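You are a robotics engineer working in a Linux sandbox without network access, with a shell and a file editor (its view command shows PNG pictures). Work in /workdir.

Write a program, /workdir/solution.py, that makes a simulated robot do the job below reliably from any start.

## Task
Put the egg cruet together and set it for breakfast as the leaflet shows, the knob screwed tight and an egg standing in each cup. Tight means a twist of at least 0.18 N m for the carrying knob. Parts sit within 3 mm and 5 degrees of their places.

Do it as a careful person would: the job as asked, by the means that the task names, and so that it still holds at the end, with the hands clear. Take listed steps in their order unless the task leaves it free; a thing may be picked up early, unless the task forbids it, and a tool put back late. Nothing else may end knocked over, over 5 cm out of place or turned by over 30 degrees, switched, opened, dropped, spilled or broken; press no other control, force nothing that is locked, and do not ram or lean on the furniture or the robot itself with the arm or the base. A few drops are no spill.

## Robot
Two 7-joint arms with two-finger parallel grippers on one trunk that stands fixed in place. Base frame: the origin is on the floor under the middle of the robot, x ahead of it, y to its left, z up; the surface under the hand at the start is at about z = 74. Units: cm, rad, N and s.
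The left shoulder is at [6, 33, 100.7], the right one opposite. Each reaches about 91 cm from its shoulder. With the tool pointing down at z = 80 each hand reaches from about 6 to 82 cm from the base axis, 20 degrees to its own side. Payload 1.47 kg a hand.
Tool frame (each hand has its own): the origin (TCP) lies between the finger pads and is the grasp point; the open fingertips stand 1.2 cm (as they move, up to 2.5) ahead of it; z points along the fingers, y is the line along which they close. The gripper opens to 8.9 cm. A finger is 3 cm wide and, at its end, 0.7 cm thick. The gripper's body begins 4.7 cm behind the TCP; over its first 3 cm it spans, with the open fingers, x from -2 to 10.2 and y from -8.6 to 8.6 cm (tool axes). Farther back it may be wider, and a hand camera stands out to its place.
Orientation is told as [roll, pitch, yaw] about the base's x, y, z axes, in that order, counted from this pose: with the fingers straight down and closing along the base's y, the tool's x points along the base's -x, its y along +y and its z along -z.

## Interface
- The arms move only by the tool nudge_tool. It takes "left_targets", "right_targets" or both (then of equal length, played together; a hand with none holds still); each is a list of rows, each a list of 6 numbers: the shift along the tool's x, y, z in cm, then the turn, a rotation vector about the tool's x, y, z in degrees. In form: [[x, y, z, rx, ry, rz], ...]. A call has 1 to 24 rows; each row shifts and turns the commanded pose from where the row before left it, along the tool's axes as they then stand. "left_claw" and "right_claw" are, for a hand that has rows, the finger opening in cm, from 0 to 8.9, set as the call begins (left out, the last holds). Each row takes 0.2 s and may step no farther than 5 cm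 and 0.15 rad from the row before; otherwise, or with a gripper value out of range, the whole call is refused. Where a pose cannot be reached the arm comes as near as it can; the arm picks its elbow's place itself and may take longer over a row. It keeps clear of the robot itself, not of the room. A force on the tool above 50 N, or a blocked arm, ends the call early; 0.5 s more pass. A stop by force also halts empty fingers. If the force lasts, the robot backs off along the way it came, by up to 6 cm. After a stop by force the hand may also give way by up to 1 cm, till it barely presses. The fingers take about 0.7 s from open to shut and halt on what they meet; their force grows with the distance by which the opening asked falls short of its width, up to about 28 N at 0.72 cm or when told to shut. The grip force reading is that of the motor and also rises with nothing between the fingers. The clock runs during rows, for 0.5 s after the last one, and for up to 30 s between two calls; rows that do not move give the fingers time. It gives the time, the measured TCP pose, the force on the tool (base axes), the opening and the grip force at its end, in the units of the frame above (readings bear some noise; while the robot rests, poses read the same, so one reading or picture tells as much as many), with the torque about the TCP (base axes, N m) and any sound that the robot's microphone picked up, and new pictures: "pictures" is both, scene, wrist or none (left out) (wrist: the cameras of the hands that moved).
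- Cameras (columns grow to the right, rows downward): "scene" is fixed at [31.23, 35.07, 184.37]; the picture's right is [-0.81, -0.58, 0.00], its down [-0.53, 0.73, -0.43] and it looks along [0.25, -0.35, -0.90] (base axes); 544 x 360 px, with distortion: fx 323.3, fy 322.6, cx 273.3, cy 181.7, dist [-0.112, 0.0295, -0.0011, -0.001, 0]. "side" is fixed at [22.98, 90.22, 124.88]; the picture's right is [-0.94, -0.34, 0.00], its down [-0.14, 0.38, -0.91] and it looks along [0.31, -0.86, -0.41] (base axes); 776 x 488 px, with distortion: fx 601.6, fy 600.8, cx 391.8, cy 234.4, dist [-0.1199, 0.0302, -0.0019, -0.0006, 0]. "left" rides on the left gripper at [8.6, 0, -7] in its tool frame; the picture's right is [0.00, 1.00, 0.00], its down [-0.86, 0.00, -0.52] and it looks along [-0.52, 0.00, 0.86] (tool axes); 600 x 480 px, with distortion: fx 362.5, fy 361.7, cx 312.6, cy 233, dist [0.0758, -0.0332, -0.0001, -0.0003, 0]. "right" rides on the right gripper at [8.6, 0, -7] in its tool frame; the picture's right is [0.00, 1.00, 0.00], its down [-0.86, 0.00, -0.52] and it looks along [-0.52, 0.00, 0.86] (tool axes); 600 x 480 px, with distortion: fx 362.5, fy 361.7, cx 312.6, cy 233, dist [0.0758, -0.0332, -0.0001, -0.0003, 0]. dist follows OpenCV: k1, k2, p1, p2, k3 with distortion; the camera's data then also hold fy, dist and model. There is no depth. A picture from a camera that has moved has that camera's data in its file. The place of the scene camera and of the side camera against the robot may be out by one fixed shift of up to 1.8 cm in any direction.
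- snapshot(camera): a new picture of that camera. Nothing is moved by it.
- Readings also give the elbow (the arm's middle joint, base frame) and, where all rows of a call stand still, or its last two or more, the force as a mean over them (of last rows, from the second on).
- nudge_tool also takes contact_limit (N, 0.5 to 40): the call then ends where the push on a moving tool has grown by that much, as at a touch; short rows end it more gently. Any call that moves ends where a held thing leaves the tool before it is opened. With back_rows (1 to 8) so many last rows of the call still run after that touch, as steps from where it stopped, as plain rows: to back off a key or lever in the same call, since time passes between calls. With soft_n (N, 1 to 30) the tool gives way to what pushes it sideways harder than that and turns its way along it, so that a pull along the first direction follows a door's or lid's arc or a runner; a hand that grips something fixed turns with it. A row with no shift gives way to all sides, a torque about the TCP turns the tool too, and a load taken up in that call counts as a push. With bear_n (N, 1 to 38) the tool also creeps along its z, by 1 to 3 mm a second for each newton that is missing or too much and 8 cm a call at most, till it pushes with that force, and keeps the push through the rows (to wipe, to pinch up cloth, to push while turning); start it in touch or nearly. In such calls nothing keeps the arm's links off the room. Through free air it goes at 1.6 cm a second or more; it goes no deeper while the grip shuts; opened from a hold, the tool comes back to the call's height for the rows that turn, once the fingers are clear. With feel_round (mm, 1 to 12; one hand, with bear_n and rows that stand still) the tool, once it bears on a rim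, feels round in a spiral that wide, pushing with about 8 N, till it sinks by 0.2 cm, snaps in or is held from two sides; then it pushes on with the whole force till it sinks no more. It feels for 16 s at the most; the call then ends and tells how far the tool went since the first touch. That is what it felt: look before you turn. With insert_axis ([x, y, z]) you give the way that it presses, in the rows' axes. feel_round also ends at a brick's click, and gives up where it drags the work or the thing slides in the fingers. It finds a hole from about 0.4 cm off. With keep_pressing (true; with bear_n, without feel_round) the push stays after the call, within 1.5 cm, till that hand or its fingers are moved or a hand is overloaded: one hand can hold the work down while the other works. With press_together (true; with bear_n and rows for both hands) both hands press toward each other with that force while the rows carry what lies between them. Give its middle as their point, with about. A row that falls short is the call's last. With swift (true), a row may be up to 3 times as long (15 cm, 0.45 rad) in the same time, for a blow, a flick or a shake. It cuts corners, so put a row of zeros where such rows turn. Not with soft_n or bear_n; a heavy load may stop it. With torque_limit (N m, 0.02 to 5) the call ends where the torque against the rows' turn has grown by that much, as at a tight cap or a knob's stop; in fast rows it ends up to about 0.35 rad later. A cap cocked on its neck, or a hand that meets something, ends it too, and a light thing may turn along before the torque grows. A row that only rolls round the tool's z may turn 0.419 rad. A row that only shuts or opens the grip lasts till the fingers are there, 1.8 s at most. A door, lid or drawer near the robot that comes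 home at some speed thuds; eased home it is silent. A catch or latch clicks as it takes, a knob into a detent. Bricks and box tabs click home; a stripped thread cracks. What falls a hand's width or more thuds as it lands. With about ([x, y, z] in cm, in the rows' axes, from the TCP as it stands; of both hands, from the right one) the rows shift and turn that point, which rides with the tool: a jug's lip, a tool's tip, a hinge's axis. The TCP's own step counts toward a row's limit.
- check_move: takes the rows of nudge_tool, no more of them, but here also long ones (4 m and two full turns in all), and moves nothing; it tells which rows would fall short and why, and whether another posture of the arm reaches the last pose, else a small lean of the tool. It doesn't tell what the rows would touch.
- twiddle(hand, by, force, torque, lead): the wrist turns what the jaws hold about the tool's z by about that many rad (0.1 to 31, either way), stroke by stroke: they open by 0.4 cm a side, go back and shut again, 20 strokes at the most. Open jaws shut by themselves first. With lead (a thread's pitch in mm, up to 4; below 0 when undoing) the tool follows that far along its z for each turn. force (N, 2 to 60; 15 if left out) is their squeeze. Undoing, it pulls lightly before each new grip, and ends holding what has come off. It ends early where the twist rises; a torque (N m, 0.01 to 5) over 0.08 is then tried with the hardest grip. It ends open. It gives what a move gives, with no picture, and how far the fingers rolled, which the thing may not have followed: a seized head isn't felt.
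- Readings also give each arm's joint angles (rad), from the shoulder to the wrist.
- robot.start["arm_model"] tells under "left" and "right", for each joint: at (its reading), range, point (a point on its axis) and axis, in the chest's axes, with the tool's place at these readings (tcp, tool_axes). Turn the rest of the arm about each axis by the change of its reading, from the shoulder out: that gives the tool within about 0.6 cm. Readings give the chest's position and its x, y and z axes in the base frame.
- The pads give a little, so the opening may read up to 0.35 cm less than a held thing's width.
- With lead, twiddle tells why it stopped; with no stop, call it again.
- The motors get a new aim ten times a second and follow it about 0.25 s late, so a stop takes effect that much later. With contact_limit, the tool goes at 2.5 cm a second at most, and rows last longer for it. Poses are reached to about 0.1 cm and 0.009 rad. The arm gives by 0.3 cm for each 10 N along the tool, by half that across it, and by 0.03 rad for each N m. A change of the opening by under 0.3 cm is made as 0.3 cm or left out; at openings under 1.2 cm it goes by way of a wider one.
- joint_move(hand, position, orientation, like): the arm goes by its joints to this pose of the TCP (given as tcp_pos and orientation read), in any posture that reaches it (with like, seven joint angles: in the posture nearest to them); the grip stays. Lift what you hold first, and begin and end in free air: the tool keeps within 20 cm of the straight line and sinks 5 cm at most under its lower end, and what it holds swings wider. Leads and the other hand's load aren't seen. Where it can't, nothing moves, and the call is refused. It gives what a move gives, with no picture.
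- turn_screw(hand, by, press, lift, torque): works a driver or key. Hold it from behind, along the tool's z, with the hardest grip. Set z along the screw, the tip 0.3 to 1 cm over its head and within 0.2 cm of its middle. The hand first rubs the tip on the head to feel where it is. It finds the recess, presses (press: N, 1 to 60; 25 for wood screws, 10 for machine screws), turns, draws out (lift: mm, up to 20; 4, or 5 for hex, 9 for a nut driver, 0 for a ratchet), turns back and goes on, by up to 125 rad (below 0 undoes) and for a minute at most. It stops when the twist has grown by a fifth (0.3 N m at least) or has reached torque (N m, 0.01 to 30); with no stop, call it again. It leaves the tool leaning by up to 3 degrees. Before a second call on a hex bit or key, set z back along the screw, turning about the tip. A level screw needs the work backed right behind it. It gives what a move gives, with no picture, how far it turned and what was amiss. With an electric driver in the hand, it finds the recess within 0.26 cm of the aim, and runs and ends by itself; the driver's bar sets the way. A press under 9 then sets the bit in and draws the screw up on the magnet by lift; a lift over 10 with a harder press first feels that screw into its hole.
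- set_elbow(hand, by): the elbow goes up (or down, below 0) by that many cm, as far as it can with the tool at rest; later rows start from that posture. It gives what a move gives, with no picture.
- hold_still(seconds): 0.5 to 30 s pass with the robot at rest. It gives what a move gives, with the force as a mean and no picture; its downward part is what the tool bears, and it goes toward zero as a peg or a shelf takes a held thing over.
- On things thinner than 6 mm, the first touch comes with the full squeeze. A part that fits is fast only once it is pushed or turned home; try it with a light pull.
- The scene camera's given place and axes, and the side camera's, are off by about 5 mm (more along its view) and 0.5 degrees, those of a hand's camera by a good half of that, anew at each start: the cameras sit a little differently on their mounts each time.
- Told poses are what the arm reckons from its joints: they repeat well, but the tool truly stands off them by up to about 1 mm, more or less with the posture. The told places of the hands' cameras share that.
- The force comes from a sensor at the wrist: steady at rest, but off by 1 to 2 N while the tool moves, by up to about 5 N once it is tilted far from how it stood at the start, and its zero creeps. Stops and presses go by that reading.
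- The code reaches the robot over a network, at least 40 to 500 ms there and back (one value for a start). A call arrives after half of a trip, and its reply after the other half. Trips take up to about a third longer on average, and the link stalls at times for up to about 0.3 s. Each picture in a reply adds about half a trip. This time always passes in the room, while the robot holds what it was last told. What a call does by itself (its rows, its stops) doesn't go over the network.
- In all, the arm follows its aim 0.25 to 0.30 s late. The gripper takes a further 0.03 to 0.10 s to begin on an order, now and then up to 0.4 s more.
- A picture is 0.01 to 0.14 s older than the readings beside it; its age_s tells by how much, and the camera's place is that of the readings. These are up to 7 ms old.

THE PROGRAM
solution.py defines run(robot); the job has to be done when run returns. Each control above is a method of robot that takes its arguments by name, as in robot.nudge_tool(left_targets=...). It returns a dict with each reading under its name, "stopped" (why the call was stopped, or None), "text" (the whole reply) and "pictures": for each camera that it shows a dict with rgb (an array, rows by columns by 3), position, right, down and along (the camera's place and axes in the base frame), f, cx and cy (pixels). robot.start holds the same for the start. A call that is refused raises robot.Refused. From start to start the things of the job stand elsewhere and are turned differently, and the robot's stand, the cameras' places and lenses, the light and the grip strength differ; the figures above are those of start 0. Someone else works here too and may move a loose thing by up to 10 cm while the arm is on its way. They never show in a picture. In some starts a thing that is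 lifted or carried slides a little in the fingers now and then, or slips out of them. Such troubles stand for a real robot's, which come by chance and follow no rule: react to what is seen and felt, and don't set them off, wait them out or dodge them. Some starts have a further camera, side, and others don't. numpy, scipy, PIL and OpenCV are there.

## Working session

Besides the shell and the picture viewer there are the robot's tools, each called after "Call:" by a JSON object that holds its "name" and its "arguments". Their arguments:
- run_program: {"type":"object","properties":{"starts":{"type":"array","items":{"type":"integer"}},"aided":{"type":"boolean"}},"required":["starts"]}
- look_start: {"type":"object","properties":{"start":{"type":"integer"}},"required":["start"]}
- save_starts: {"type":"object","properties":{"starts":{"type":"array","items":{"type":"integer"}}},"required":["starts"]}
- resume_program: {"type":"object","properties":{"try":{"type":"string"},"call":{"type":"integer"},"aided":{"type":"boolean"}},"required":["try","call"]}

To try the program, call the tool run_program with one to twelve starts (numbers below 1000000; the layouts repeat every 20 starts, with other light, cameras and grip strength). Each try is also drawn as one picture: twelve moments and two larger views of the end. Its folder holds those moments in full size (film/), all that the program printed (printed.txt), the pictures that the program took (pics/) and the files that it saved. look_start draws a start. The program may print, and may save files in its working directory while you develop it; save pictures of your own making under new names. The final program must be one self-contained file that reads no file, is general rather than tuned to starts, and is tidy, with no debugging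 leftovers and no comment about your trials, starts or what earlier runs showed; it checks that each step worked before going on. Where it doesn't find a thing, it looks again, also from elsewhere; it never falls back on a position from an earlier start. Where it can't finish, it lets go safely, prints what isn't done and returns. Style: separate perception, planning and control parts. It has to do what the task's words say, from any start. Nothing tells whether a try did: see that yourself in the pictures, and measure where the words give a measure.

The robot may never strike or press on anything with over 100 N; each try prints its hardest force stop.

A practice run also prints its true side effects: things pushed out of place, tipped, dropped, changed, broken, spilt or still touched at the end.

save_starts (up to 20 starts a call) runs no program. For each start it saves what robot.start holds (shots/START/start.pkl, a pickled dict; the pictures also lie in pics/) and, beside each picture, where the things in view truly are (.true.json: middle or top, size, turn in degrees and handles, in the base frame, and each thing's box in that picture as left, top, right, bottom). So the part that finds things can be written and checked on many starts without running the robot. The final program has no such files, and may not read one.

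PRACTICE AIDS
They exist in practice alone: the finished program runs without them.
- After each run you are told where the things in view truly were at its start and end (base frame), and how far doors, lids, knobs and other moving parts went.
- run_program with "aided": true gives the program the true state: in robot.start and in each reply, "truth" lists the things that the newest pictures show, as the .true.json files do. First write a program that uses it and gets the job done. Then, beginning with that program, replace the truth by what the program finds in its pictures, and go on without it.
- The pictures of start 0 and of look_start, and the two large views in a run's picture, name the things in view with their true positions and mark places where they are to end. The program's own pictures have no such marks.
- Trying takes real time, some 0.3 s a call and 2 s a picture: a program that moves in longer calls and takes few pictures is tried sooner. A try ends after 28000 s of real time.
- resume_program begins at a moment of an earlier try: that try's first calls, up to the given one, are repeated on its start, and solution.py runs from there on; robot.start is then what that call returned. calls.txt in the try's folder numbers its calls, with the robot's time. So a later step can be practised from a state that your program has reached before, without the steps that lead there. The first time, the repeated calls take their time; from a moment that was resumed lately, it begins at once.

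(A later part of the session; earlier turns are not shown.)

```bash
cd /workdir; cat src/44_grips.py src/46_transfers.py
```

```text
@dataclass
class Grip:
    """A way to hold a thing: the tool's pose in the thing's frame. An exact grip will do for the final placing.

    Fingers that come at the thing askew need some extra width.
    """
    tool: np.ndarray
    width: float
    cost: float
    exact: bool
    extra: float = 0.0


def pad_spots(width, spots):
    """The tool's poses, with their costs, that bring spots of the pads (x, inset from the tip) to the origin."""
    return [(FINGERS_DOWN @ shift(x=-x, z=inset - fingertip(width)), cost) for x, inset, cost in spots]


def pitch_range(limit):
    return np.append(span(limit, 15), (-7.5, 7.5))


def crosswise(height, width, spots, steepest=45, spin=0, cost=0.0, pitches=pitch_range(135)):
    """Grips that close square to the thing's z, at that height; those pitched up to steepest are exact."""
    return [Grip(shift(z=height) @ turn(Z, spin) @ turn(Y, pitch) @ spot, width, cost + extra + 0.5 * (0 < pitch <= 60),
                 abs(pitch) <= steepest)
            for pitch in pitches for spot, extra in pad_spots(width, spots)]


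def endwise(model, inset):
    """Grips on the two ends, which serve only to fetch a lying thing."""
    return [Grip(shift(z=model.height / 2) @ turn(X, side) @ spot, model.height, extra, False)
            for side in (-90, 90) for spot, extra in pad_spots(model.height, [(0, inset, 1.5), (0, 0.3, 2.5)])]


DEEP, SHALLOW, CORNERS = [(0, 1.5, 0)], [(0, 0.7, 0.4)], [(-0.7, 0.6, 0.9), (0.7, 0.6, 0.9)]
TIPS = [(0, 0, 0), (-1.35, 0.05, 0.6), (1.35, 0.05, 0.6)]
BOWL = [(0, 1.3, 0), (-0.5, 1.3, 0.2), (0.5, 1.3, 0.2)]
GRIPS = {
    COLUMN: crosswise(4.6, 2.4, DEEP + SHALLOW + CORNERS, 30) + endwise(COLUMN, 0.7),
    BAR: crosswise(0.5, 2.6, [(0, 0.25, 0)], spin=90, pitches=(0,))
    + crosswise(0.5, 2.6, [(-1.0, 0.15, 1.5), (1.0, 0.15, 1.5)], spin=90, pitches=span(30, 10))
    + [Grip(shift(y=y, z=0.5) @ turn(Z, 90) @ spot, 2.6, cost, False)
       for y in (-4.5, 4.5) for spot, cost in pad_spots(2.6, [(0, 0.25, 1)])],
    KNOB: crosswise(4.35, 2.8, [(0, 1.0, 0)], 0) + crosswise(4.3, 2.8, [(0, 0.5, 0.5)] + CORNERS, -1)
    + endwise(KNOB, 0.6),
    CUP: crosswise(4.25, 4.9, DEEP + SHALLOW + CORNERS) + crosswise(0.4, 3.4, SHALLOW, -1, cost=1.5)
    + endwise(CUP, 1.2),
    EGG: crosswise(2.62, 4.2, TIPS) + crosswise(2.9, 4.15, TIPS, cost=1.5, pitches=pitch_range(45))
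    + crosswise(2.6, 4.25, [(0, 1.0, 0)] + CORNERS, -1) + endwise(EGG, 1.0),
    POT: crosswise(3.7, 2.9, DEEP + SHALLOW + CORNERS) + endwise(POT, 0.7),
    SPOON: crosswise(10.2, 0.7, BOWL, 30, 90, pitches=np.arange(-45, 20, 7.5))
    + crosswise(10.2, 0.7, BOWL, 30, 90, cost=1.5, pitches=(22.5, 30, 45))
    + crosswise(6.3, 0.7, [(0, 0.12, 2), (-1.1, 0.12, 2.5), (1.1, 0.12, 2.5)], -1),
}
# Where fingers can pinch a thing anyhow: a frame whose z runs along that stretch, the stretch's ends, and its width.
SHANKS = {COLUMN: (np.eye(4), 0.4, 4.5, 2.4), KNOB: (np.eye(4), 3.8, 4.8, 2.8), CUP: (np.eye(4), 3.8, 4.3, 4.8),
          EGG: (np.eye(4), 2.3, 2.9, 4.25), POT: (np.eye(4), 0.8, 4.4, 2.9), SPOON: (np.eye(4), 1.0, 8.4, 0.7),
          BAR: (shift(z=0.5) @ turn(X, -90) @ turn(Z, 90), -5.6, 5.6, 2.6)}


def bites(tools):
    """How far the pads reach over the bar's two long sides, and how far over its two faces."""
    edges = place(inverse(tools), lattice((-1.3, 1.3), (0, BAR.height), span(5.6, 0.4))[:, [0, 2, 1]])
    covered = np.minimum(1.5 - np.abs(edges[..., 0]), fingertip(2.6) - edges[..., 2])
    depths = covered.reshape(len(tools), 2, 2, -1).max(3)
    return depths.max(2).min(1), depths.min(2).max(1)


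def rough_grips(model, samples):
    """Tool poses in the thing's frame, extra widths and costs for rows of numbers.

    They tell the place along the shank, the roll round it, the skew against it, the pitch and the spot on the pads.
    """
    axis, first, last, width = SHANKS[model]
    along, roll, skew, pitch, x, inset = samples.T
    tools = axis @ shift(z=along) @ turn(Z, roll) @ turn(X, skew) @ turn(Y, pitch) @ FINGERS_DOWN \
        @ shift(x=-x, z=inset - fingertip(width))
    extras = 3.0 * np.abs(np.tan(np.radians(skew))) + width * (1 / np.cos(np.radians(skew)) - 1)
    off_middle = (2 * along - first - last) / (last - first)
    costs = (skew / 15) ** 2 + 0.5 * x ** 2 + ramp(-inset, -0.7, -0.1) + off_middle ** 2
    if model is BAR:
        sine, cosine = np.abs([np.sin(np.radians(roll)), np.cos(np.radians(roll))])
        extras += 2.6 * cosine + sine - 2.6
        on_sides, on_faces = bites(tools)
        costs += np.where(sine < 0.6, 4 * sine ** 2 + 20 * ramp(-on_sides, -0.6, 0),
                          1 + 4 * cosine ** 2 + 3 * inset + 20 * ramp(-on_faces, -1.0, -0.3))
    return tools, extras, costs


BACK_OFF, LEAST_PLAY, TRANSFER_COST = 6.0, 0.7, 5.0
RANDOM = np.random.default_rng(0)


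@dataclass
class Reach:
    """How a hand stands at a place: the tool's pose, the arm's joints, and the way from there out into free air."""
    cost: float
    tool: np.ndarray
    joints: np.ndarray
    way: np.ndarray


@dataclass
class Transfer:
    """One move of a part by one hand; with no target, the part is only to be brought out into the open."""
    body: Kinematics
    grip: Grip
    source: Place
    pick: Reach
    target: Place = None
    put: Reach = None

    @property
    def strain(self):
        return self.grip.cost + self.pick.cost

    @property
    def cost(self):
        """Hard reaches count extra, so that two easy moves go before a hard one; a fetch has more moves to follow."""
        reaches = np.array([self.strain, self.put.cost if self.put else 2 * TRANSFER_COST])
        return TRANSFER_COST + (reaches + 2 * np.maximum(reaches - 4, 0)).sum()


def tightness(gaps, floor):
    """A cost for a hand's gaps to other things and to the tops."""
    return 4 * ramp(-gaps, -1.2, -0.1) ** 2 + ramp(-floor, -0.35, -0.08)


class Planner:
    """Finds a string of transfers, with stops in between to change grip or hand, that brings a part to a goal."""

    def __init__(self, scene, bodies, part, grips=None):
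        self.scene, self.bodies, self.part, self.model = scene, bodies, part, part.model
        cups = [cup for cup in scene.parts if part.model is EGG and cup.model is CUP and scene.seat_of(CUP, cup.pose)]
        self.flats = sum((CUP.solids.at(cup.pose) for cup in cups), scene.flats().widened(0.35))
        self.obstacles = scene.obstacles(part, *cups)
        self.grips = grips or GRIPS[part.model]
        self.known = {}

    def hand_gaps(self, tools, widths, ways, rise, least=0.1):
        """The hand's least gap to other things on its way in and out, and its gap to the tops."""
        spheres = place(tools, hand_centres(widths))
        closed = place(tools, hand_centres(widths - LEAST_PLAY))
        floor = np.minimum(self.flats.clearance(spheres, HAND_RADII), self.flats.clearance(closed, HAND_RADII))
        gaps = np.where(floor > least - 0.02, 1.5, least)
        for back, up in ((0, 0), (0.25, 0), (0.6, 0), (1, 0), (0, 1.5), (0, 3), (0, 0.7 * rise), (0, rise)):
            rows = gaps > least
            shifted = spheres[rows] + (up * Z + back * ways[rows])[:, None]
            gaps[rows] = np.minimum(gaps[rows], self.obstacles.clearance(shifted, HAND_RADII, 1.5))
        return gaps, floor

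    def snag_costs(self, tools):
        """A cost for putting the fingers just where they have failed before."""
        costs = np.zeros(len(tools))
        for snag in self.scene.snags:
            way = inverse(snag) @ tools
            near = np.linalg.norm(way[:, :3, 3], axis=1) < 0.8
            costs += 2.5 * (near & (way[:, 2, 2] > 0.98) & (way[:, 1, 1] ** 2 > 0.95))
        return costs

    def jam_costs(self, pose, tools, samples):
        """A cost for skewed grips on the bar that can't swing it square, since it would run into something."""
        squared = tools @ inverse(rough_grips(BAR, samples * [1, 1, 0, 1, 1, 1])[0])
        rim = lattice((-1.2, 1.2), span(6.4, 1.6), (0.5,))
        gaps = (self.scene.flats() + self.obstacles).clearance(place(np.vstack([squared, [pose]]), rim), 0 * rim[:, 0])
        return 8 * ramp(min(gaps[-1], 0) - gaps[:-1], 0.05, 0.35)

    def arm_costs(self, body, tools, ways, rise):
        """Postures for the tool poses, with a cost that is infinite where the arm can't work there."""
        joints, fine = body.solve(tools, wall=self.scene.wall)
        costs, rival = body.awkwardness(joints), resting_arm(body.other, self.scene)
        solids = self.flats + self.obstacles + rival
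        for ends in (tools, frame(origin=ways) @ tools, shift(z=rise) @ tools):
            postures, reached = body.solve(ends, joints)
            gaps = solids.clearance(body.spheres(body.links(postures)), ARM_SPHERES[:, 4])
            fine &= reached & (gaps > 1.0) & (np.abs(postures - joints).max(1) < 0.9)
            costs = np.maximum(costs, body.awkwardness(postures) + ramp(-gaps, -3, -1))
        fine &= rival.clearance(*Load(FULL_OPENING).spheres(shift(z=rise) @ tools)) > 2
        return joints, np.where(fine, costs, np.inf)

    def reaches(self, station):
        """The best reach at the station for each arm and grip that have one."""
        if station in self.known:
            return self.known[station]
        usable = [k for k, grip in enumerate(self.grips) if grip.exact or not station.name]
        numbers = np.tile(usable, len(self.model.twins))
        tools = products(station.pose @ self.model.twins, [self.grips[k].tool for k in usable])
        tilts, slopes = angle(tools[:, :3, 2], -Z), np.abs(tools[:, 2, 1])
        keep = (tilts < 80) & (slopes < 0.62)
        numbers, tools, costs = numbers[keep], tools[keep], (0.6 * (tilts / 45) ** 2 + 3 * slopes)[keep]
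        widths = np.array([self.grips[k].width + LEAST_PLAY for k in numbers])
        ways = -BACK_OFF * tools[:, :3, 2]
        gaps, floor = self.hand_gaps(tools, widths, ways, station.rise)
        costs += tightness(gaps, floor) + self.snag_costs(tools)
        best = self.known[station] = {}
        for body in self.bodies:
            rows = np.flatnonzero((gaps > 0.1) & body.may_reach(tools))
            joints, extras = self.arm_costs(body, tools[rows], ways[rows], station.rise) if len(rows) else ((), ())
            for row, posture, extra in zip(rows, joints, extras):
                key, cost = (body, numbers[row]), costs[row] + extra
                if cost < (best[key].cost if key in best else np.inf):
                    best[key] = Reach(cost, tools[row], posture, ways[row])
        return best

    def opening(self, grip, reach, station):
        """The opening that leaves most room both to the part and to its neighbours."""
        plays = np.array([2.4, 1.8, 1.2, LEAST_PLAY])
        widths, tools = grip.width + grip.extra + plays, np.tile(reach.tool, (len(plays), 1, 1))
        gaps, _ = self.hand_gaps(tools, widths, np.tile(reach.way, (len(plays), 1)), station.rise)
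        return widths[np.minimum(gaps, plays / 2).argmax()]

    def transfer(self, source, target):
        """The best single move between two stations, as a list that is empty if there is none."""
        picks = self.reaches(source)
        puts = self.reaches(target) if picks else {}
        options = [Transfer(key[0], self.grips[key[1]], source, picks[key], target, puts[key])
                   for key in picks if key in puts]
        return sorted(options, key=lambda option: option.cost)[:1]

    def rough_reaches(self, body, source, samples):
        """Costs and reaches for rough grips; the last number of each turns the way out from backward to upward.

        A hand that just fails to fit gets a high but finite cost, which tells a search where to go on.
        """
        tools, extras, costs = rough_grips(self.model, samples[:, :6])
        tools = source.pose @ tools
        upward = unit(Z - tools[:, :3, 1] * tools[:, 2:3, 1])
        ways = BACK_OFF * unit(samples[:, 6:] * upward - (1 - samples[:, 6:]) * tools[:, :3, 2])
        rows = np.flatnonzero((angle(tools[:, :3, 2], -Z) < 65) & body.may_reach(tools) & (costs < 20))
        gaps, floor = self.hand_gaps(tools[rows], SHANKS[self.model][3] + extras[rows] + LEAST_PLAY, ways[rows],
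                                     source.rise, -0.8)
        overlap = -np.minimum([gaps, floor], 0).sum(0)
        costs[rows] += tightness(gaps, floor) + self.snag_costs(tools[rows]) \
            + 20 * (np.minimum(gaps, floor) < 0.1) + 20 * overlap
        if self.model is BAR and len(rows):
            costs[rows] += self.jam_costs(source.pose, tools[rows], samples[rows, :6])
        rows = rows[costs[rows].argsort()[:400]]
        joints, strains = self.arm_costs(body, tools[rows], ways[rows], source.rise) if len(rows) else ((), ())
        options = [(Reach(costs[row] + strain, tools[row], posture, ways[row]), extras[row], samples[row])
                   for row, posture, strain in zip(rows, joints, strains) if np.isfinite(strain)]
        return sorted(options, key=lambda option: option[0].cost)

    def fetch(self, source):
        """A move that gets a part out of a tight corner by a rough grip, as a list that is empty if there is none.

        The grip is found by a random search that closes in on the best ones.
        """
        _, first, last, width = SHANKS[self.model]
        limits = np.array([(first, last), (-180, 180), (-25, 25), (-180, 180), (-1.2, 1.2), (0.1, 1.2), (0, 1)])
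        steps, options = np.array([0.5, 8, 6, 8, 0.4, 0.2, 0.3]), []
        for body in self.bodies:
            best = self.rough_reaches(body, source, RANDOM.uniform(*limits.T, (20000, 7)))[:30]
            for scale in (1, 1, 0.6, 0.6, 0.3) if best else ():
                samples = np.repeat([sample for *_, sample in best], 30, 0)
                samples = np.clip(samples + scale * steps * RANDOM.normal(size=samples.shape), *limits.T)
                best = sorted(best + self.rough_reaches(body, source, samples), key=lambda option: option[0].cost)[:30]
            options += [Transfer(body, Grip(inverse(source.pose) @ reach.tool, width, 0.0, False, extra), source, reach)
                        for reach, extra, _ in best[:1] if reach.cost < 20]
        return sorted(options, key=lambda option: option.cost)[:1]

    def free_spots(self):
        """Level, roomy spots before the base: toward the left, in the middle and toward the right."""
        middle = self.scene.base[:3, 3]
        spots = middle + lattice(np.arange(-27, 9, 1.5), span(39, 1.5))
        spots[:, 2] = self.scene.ground(spots)
        ring = 4.5 * turn(Z, span(180, 45))[:, :3, 0]
        level = np.all([self.scene.ground(spots + way) == spots[:, 2] for way in ring], 0)
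        spots = spots[level & (spots[:, 2] < middle[2] - 0.3)]
        room = np.minimum(self.obstacles.distances(spots + 1.5 * Z).min(0), 9)
        return [spots[(room - 0.15 * np.linalg.norm(spots - (middle[0] - 15, y, middle[2]), axis=1)).argmax()]
                for y in (middle[1] + 14, middle[1] / 2, middle[1] - 14)]

    def stops(self, tilts=()):
        """Stations where the part can wait: standing ones, and lying ones at its usual tilt or at the given tilts."""
        spots = [shift(*spot) for spot in self.free_spots()]
        standing = [holder for holder in self.scene.holders
                    if holder.model is self.model and self.scene.vacant(holder, self.part)]
        if self.model is SPOON:
            standing += [Place(SPOON, holder.pose @ turn(Z, 90), holder.depth) for holder in standing]
        if self.model.stands:
            standing = [Place(self.model, spot) for spot in spots]
        lying = self.model.resting(tilts or (self.model.rests[self.model.turned],), 45)
        return standing, [Place(self.model, pose) for pose in products(spots, lying)]

    def plan(self, source, goal):
        """The cheapest string of transfers that is found, or an empty one; an unscrewed knob is first set aside."""
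        def total(string):
            return sum(step.cost for step in string) if string else np.inf

        best, (standing, lying) = self.transfer(source, goal), self.stops()
        if source.name == "knob":
            return [Transfer(step.body, step.grip, source, step.pick) for step in best]
        for stops in ([[stop] for stop in standing], [[stop] for stop in lying],
                      [[first, second] for first in lying + standing for second in standing]):
            if stops and total(best) > (len(stops[0]) + 1) * (TRANSFER_COST + 2.5):
                for waits in stops:
                    string = []
                    for leg in zip([source] + waits, waits + [goal]):
                        string = (step := self.transfer(*leg)) and string + step
                        if not string:
                            break
                    best = min(best, string, key=total)
        strain = best[0].strain if best else np.inf
        if not source.name and (not best or strain > 6 and not self.part.fetched):
            best = [step for step in self.fetch(source) if step.strain < strain - 3] or best
        return best


def viewpoints(scene, body, joints, part, count=2):
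    """Tool poses and postures from which a hand's camera has a part well in sight, and what they cost together."""
    leans = np.concatenate([np.eye(4)[None], products(turn(Z, np.arange(0, 360, 45)), turn(Y, (20, 40)))])
    spots = products(products(leans, FINGERS_DOWN @ turn(Z, np.arange(0, 360, 45))), shift(z=(-11, -15, -20)))
    tools, blockers = shift(*part.centre) @ spots, scene.obstacles(part)
    solids = scene.flats() + scene.obstacles() + resting_arm(body.other, scene)
    tools = tools[body.may_reach(tools) & (solids.clearance(*Load(FULL_OPENING).spheres(tools)) > 2.5)]
    if not len(tools):
        return [], np.inf
    postures, fine = body.solve(tools, wall=scene.wall)
    fine &= solids.clearance(body.spheres(body.links(postures)), ARM_SPHERES[:, 4]) > 2.5
    rays = place(tools, CAMERA[:3, 3]) - part.centre
    points = place(part.pose, part.model.hull[::len(part.model.hull) // 40])
    blockers = blockers[blockers.distances(part.centre)[:, 0] < 14]
    hidden = np.array([blockers.block(points, part.centre + ray).mean() for ray in rays])
    costs = np.where(fine, 0.7 * body.awkwardness(postures) + 4 * hidden + np.abs(angle(rays, Z) - 42) / 25
                     + 0.15 * (np.linalg.norm(rays, axis=1) - 20), np.inf)
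    chosen, total = [], 0
    for _ in range(count):
        ranks = costs + 0.1 * np.abs(postures - joints).sum(1)
        best = ranks.argmin()
        if np.isfinite(costs[best]):
            chosen.append((tools[best], postures[best]))
        total, joints = total + costs[best], postures[best]
        costs += 4 * (1 - np.sin(np.radians(angle(rays * [1, 1, 0], rays[best] * [1, 1, 0])))) \
            + 3 * ramp(-angle(rays, rays[best]), -50, -20)
    return chosen, total
```

```bash
cd /workdir; cat src/50_control.py src/52_arms.py src/54_lookout.py
```

```text
# ======================================================================================
# Control
# ======================================================================================


class Trouble(Exception):
    """A step went wrong; looking again and starting it afresh may help."""


class Refusal(Trouble):
    """The robot didn't take a call, and nothing has moved."""


class Slip(Trouble):
    """A part has left the fingers at the pose that it now has."""

    def __init__(self, part):
        super().__init__(f"the {part.model.name} slipped out of the fingers")
        self.part = part


class Arm:
    """One arm with its hand and camera. Poses are in the frame that its camera's data are told in."""

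    def __init__(self, robot, hand):
        self.robot, self.hand = robot, hand
        self.body = Kinematics(robot.start, hand)
        self.mount, self.offset, self.bias = np.eye(4), np.zeros(3), np.zeros(3)
        self.hold = None
        self.take(robot.start)

    def take(self, reply):
        readings = {key.removeprefix(self.hand + "_"): value for key, value in reply.items()}
        axes = Rotation.from_euler("xyz", readings["orientation"]).as_matrix()
        self.pose = frame(axes, readings["tcp_pos"] + self.bias + self.offset) @ FINGERS_DOWN
        self.joints = np.array(readings["joint angles"])
        self.width = readings["gripper_width"]
        self.force, self.torque = np.array(readings["force"]), np.array(readings["ft_torque"])
        self.stopped = reply.get("stopped")
        return reply

    def call(self, control, **arguments):
        try:
            reply = self.take(getattr(self.robot, control)(**arguments))
        except self.robot.Refused as refusal:
            raise Refusal(f"{control} was refused: {refusal}") from refusal
        if self.hold and (self.width < self.hold.width / 2 or "left the tool" in (self.stopped or "")):
            dbg('SLIP', self.hold.width, self.width, self.pose[:3, 3])  #DBG
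            hold, self.hold = self.hold, None
            hold.part.pose = self.pose @ hold.pose
            raise Slip(hold.part)
        return reply

    def nudge(self, rows, claw=None, **options):
        if claw is not None:
            options[self.hand + "_claw"] = float(np.clip(claw, 0, FULL_OPENING))
        return self.call("nudge_tool", **{self.hand + "_targets": np.asarray(rows, float).tolist()}, **options)

    def rows(self, start, target, pace):
        way, rotation = (target - start)[:3, 3], start[:3, :3].T @ rotation_between(start, target)
        count = int(max(1, np.ceil(np.linalg.norm(way) / pace), np.ceil(np.linalg.norm(rotation) / 0.1)))
        axes = start[:3, :3] @ Rotation.from_rotvec(np.outer(np.arange(count) / count, rotation)).as_matrix()
        return np.hstack([way @ axes, np.tile(np.degrees(rotation), (count, 1))]) / count

    def glide(self, *legs, **options):
        """Move the tool straight along (target, cm per row) legs; tells whether it got there unstopped."""
        starts = [self.pose] + [target for target, _ in legs]
        rows = np.concatenate([self.rows(start, *leg) for start, leg in zip(starts, legs)])
        for first in range(0, len(rows), 24):
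            self.nudge(rows[first:first + 24], **options)
            if self.stopped:
                return False
        return True

    def swing(self, joints, target=None):
        """Go by the joints to a posture, or else by nudges along the same way; the target is the exact end pose."""
        target = self.body.tool(joints[None])[0] if target is None else target
        orientation = Rotation.from_matrix((target @ FINGERS_DOWN)[:3, :3]).as_euler("xyz")
        try:
            self.call("joint_move", hand=self.hand, position=(target[:3, 3] - self.bias - self.offset).tolist(),
                      orientation=orientation.tolist(), like=joints.tolist())
        except Refusal:
            poses = list(self.body.tool(between(self.joints, joints, 0.08))[:-1]) + [target]
            self.glide(*[(pose, 3.0) for pose in poses])
            dbg('nudged instead', (self.pose - target)[:3, 3], self.joints - joints)  #DBG
        if self.stopped:
            raise Trouble(f"the {self.hand} arm was stopped: {self.stopped}")
        if np.linalg.norm((self.pose - target)[:3, 3]) > 2:
            raise Trouble(f"the {self.hand} arm didn't get where it should")

    def set_opening(self, width):
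        self.nudge(np.zeros((1, 6)), width)

    def view_of(self, picture):
        view = View(picture, self.mount, self.offset)
        tool = view.told @ inverse(CAMERA)
        self.bias += (tool - self.pose)[:3, 3]
        self.pose = tool
        view.hand = finger_solids(self.width).at(tool)
        return view

    def look(self, opening=None):
        return self.view_of(self.nudge(np.zeros((1, 6)), opening, pictures="wrist")["pictures"][self.hand])

    @property
    def load(self):
        hold = self.hold
        return Load(self.width, place(hold.pose, hold.part.model.hull[::19])) if hold else Load(self.width)


class Arms:
    """Both arms, of which one is at work while the other keeps out of its way."""

    def __init__(self, left, right, scene):
        self.left, self.right, self.scene = left, right, scene
        left.body.other, right.body.other = right.body, left.body
        self.busy = right

    def __iter__(self):
        return iter((self.left, self.right))

    def in_turn(self):
        """Both arms, the one at work first."""
        return sorted(self, key=lambda arm: arm is not self.busy)

    def travel(self, arm, target, joints=None, room=-np.inf):
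        """Go through free air to a pose, in a posture like the given one, if the arm has that much room there."""
        scene, other = self.scene, self.right if arm is self.left else self.left
        if self.busy is other:
            self.park(other)
        self.busy = arm
        (joints,), (reached,) = arm.body.solve(target[None], joints, scene.wall if joints is None else None)
        if not reached:
            raise Trouble("a pose is out of reach")
        solids = scene.flats() + scene.obstacles(arm.hold and arm.hold.part) + arm_solids(other.body, other.joints)
        route = Route(arm.body, arm.joints, joints, arm.load, solids)
        postures = route.find(scene.level, scene.wall) if route.end_gaps[:, 1].min() > room else None
        if postures is None:
            dbg('no route', arm.hand, arm.joints, joints, target[:3, 3])  #DBG
            raise Trouble("there is no clear way")
        for posture in postures[:-1]:
            arm.swing(posture)
        arm.swing(joints, target)

    def park(self, arm):
        self.travel(arm, rest_pose(arm.body, self.scene))
        self.busy = None

    def draw_up(self, arm):
        """Lift an empty hand out from among the things, whose places may have changed."""
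        rise = self.scene.level + 18 - arm.pose[2, 3]
        inward = unit((arm.body.shoulder - arm.pose[:3, 3]) * [1, 1, 0])
        options = frame(origin=rise * Z + np.outer((0, 1.5, 3, 5), inward)) @ arm.pose
        if rise > 0:
            arm.glide((options[arm.body.solve(options, arm.joints)[1].argmax()], 1.0), contact_limit=12)

    def tour(self, arm, stops):
        """Pictures from those of the stops, each a pose with its posture or None, that the arm can get to."""
        views = []
        for pose, joints in stops:
            try:
                self.travel(arm, pose, joints, room=1.0)
            except Trouble as trouble:
                dbg('tour', trouble)  #DBG
                if arm.stopped:
                    raise
                continue
            if arm.width < FULL_OPENING - 0.3:
                arm.set_opening(FULL_OPENING)
            views.append(arm.look())
        return views


class Lookout:
    """Takes the hands' cameras to where they are needed and keeps the scene up to date."""

    def __init__(self, arms):
        self.arms, self.scene = arms, arms.scene
        self.surveyed = False

    def calibrate_camera(self, arm):
        """Correct a camera's mount by views of the base, which the left one thereby also finds exactly."""
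        scene, middle = self.scene, self.scene.base[:3, 3]
        way = middle - arm.body.shoulder
        bearing = np.degrees(np.arctan2(way[1], way[0]))
        poses = list(tool_pose(middle, bearing, 22) @ shift(z=-20) @ turn(Z, (-135, -45, 45, 135)))
        poses += [tool_pose(middle, bearing + side, 40) @ shift(z=-19) for side in (-55, 55)]
        views = self.arms.tour(arm, [(pose, None) for pose in poses])
        mount, base, used = calibrate(views, scene.base)
        dbg('calib', arm.hand, used, mount[:3, 3], np.degrees(Rotation.from_matrix(mount[:3, :3]).as_rotvec()), base[:3, 3], np.degrees(Rotation.from_matrix(base[:3, :3]).as_rotvec()))  #DBG
        if used < 3:
            raise Trouble("the base can't be seen well enough")
        if arm is self.arms.left:
            scene.set_base(base)
        correction = (scene.base - base)[:3, 3]
        arm.mount, arm.offset = mount, arm.offset + correction
        for view in views:
            view.pose = shift(*correction) @ view.told @ mount
        return [views[1], views[-1]]

    def survey(self, arm):
        """Pictures from above of the arm's half of the table; while a part is missing, from ever new angles."""
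        scene = self.scene
        spots = [(*scene.base[:2, 3] + (dx, arm.body.side * dy), scene.level)
                 for dx, dy in ((10, 12), (10, 35), (-2, 43), (-2, 20), (-14, 14), (-14, 38))]
        eyes = frame((tool_pose((0, 0, 0), 0, (31, 31, 31, 31, 31, 22)) @ CAMERA)[:, :3, :3], spots)
        if self.surveyed and any(map(scene.missing, STOCK)):
            eyes = eyes @ turn(Z, RANDOM.uniform(-60, 60, len(eyes))) @ turn(X, RANDOM.uniform(-10, 25, len(eyes))) \
                @ turn(Y, RANDOM.uniform(-25, 25, len(eyes))) @ shift(z=4)
        return self.arms.tour(arm, [(pose, None) for pose in eyes @ shift(z=-35) @ inverse(CAMERA)])

    def circle(self, arm):
        """Pictures of the cruet from round the arm's side of it."""
        middle = self.scene.base[:3, 3] + 4 * Z
        poses = [tool_pose(middle, -arm.body.side * bearing, tilt) @ shift(z=-19) @ turn(Z, spin)
                 for bearing, tilt, spin in ((10, 20, 180), (65, 25, 180), (65, 25, 90 * arm.body.side), (35, 15, 0))]
        return self.arms.tour(arm, [(pose, None) for pose in poses])

    def look_round(self):
        """Find the base, the furniture and the parts."""
        scene, views = self.scene, []
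        if not scene.base_seen and not scene.find_base(self.survey(self.arms.left)):
            raise Trouble("the base isn't to be seen")
        for arm in self.arms:
            arm.mount = np.eye(4)
            views += self.calibrate_camera(arm) + self.survey(arm)
        scene.find_table(views)
        scene.find_fixtures(views)
        self.surveyed = True
        self.find_parts(views)

    def find_parts(self, views):
        """Find the missing parts in the views, and go close to what is doubtful."""
        scene, examined, sightings = self.scene, [], []
        for part in scene.find_parts(views):
            alike = [other for other in examined if other.model is part.model]
            if scene.missing(part.model) and scene.plausible(part.model, part.pose) and len(alike) < 5 \
                    and all(np.linalg.norm(part.centre - other.centre) > 2 for other in alike):
                examined.append(part)
                if self.inspect(part):
                    sightings.append(part)
                    scene.adopt(sightings, SURE)
        scene.adopt(sightings, LIKELY)

    def look_again(self, fixed):
        """Go over the whole table anew for all parts but the fixed ones."""
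        dbg('LOOK AGAIN')  #DBG
        scene, views = self.scene, []
        for arm in self.arms.in_turn():
            views += self.survey(arm) + self.circle(arm)[:2]
        scene.track_base(scene.nearest_views(views, scene.base[:3, 3], 4))
        doubtful = [part for part in scene.parts if part not in fixed and not scene.confirm(part, views)]
        gone = [part for part in doubtful if not self.inspect(part)]
        dbg('gone', [(part.model.name, show(part.model, part.pose)) for part in gone])  #DBG
        scene.parts = [part for part in scene.parts if part not in gone]
        self.find_parts(views)

    def inspect(self, part, sides=2):
        """Look at a part from close by and from several sides; gives the views if it is still about where it was."""
        options = {arm: viewpoints(self.scene, arm.body, arm.joints, part, sides) for arm in self.arms}
        for arm in sorted(self.arms, key=lambda arm: options[arm][1] - 2.5 * (arm is self.arms.busy)):
            views = self.arms.tour(arm, options[arm][0])
            if len(views) > 1:
                dump('inspect', views, self.scene, part)  #DBG
                return views if self.scene.locate(part, views) else []
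        return []
```

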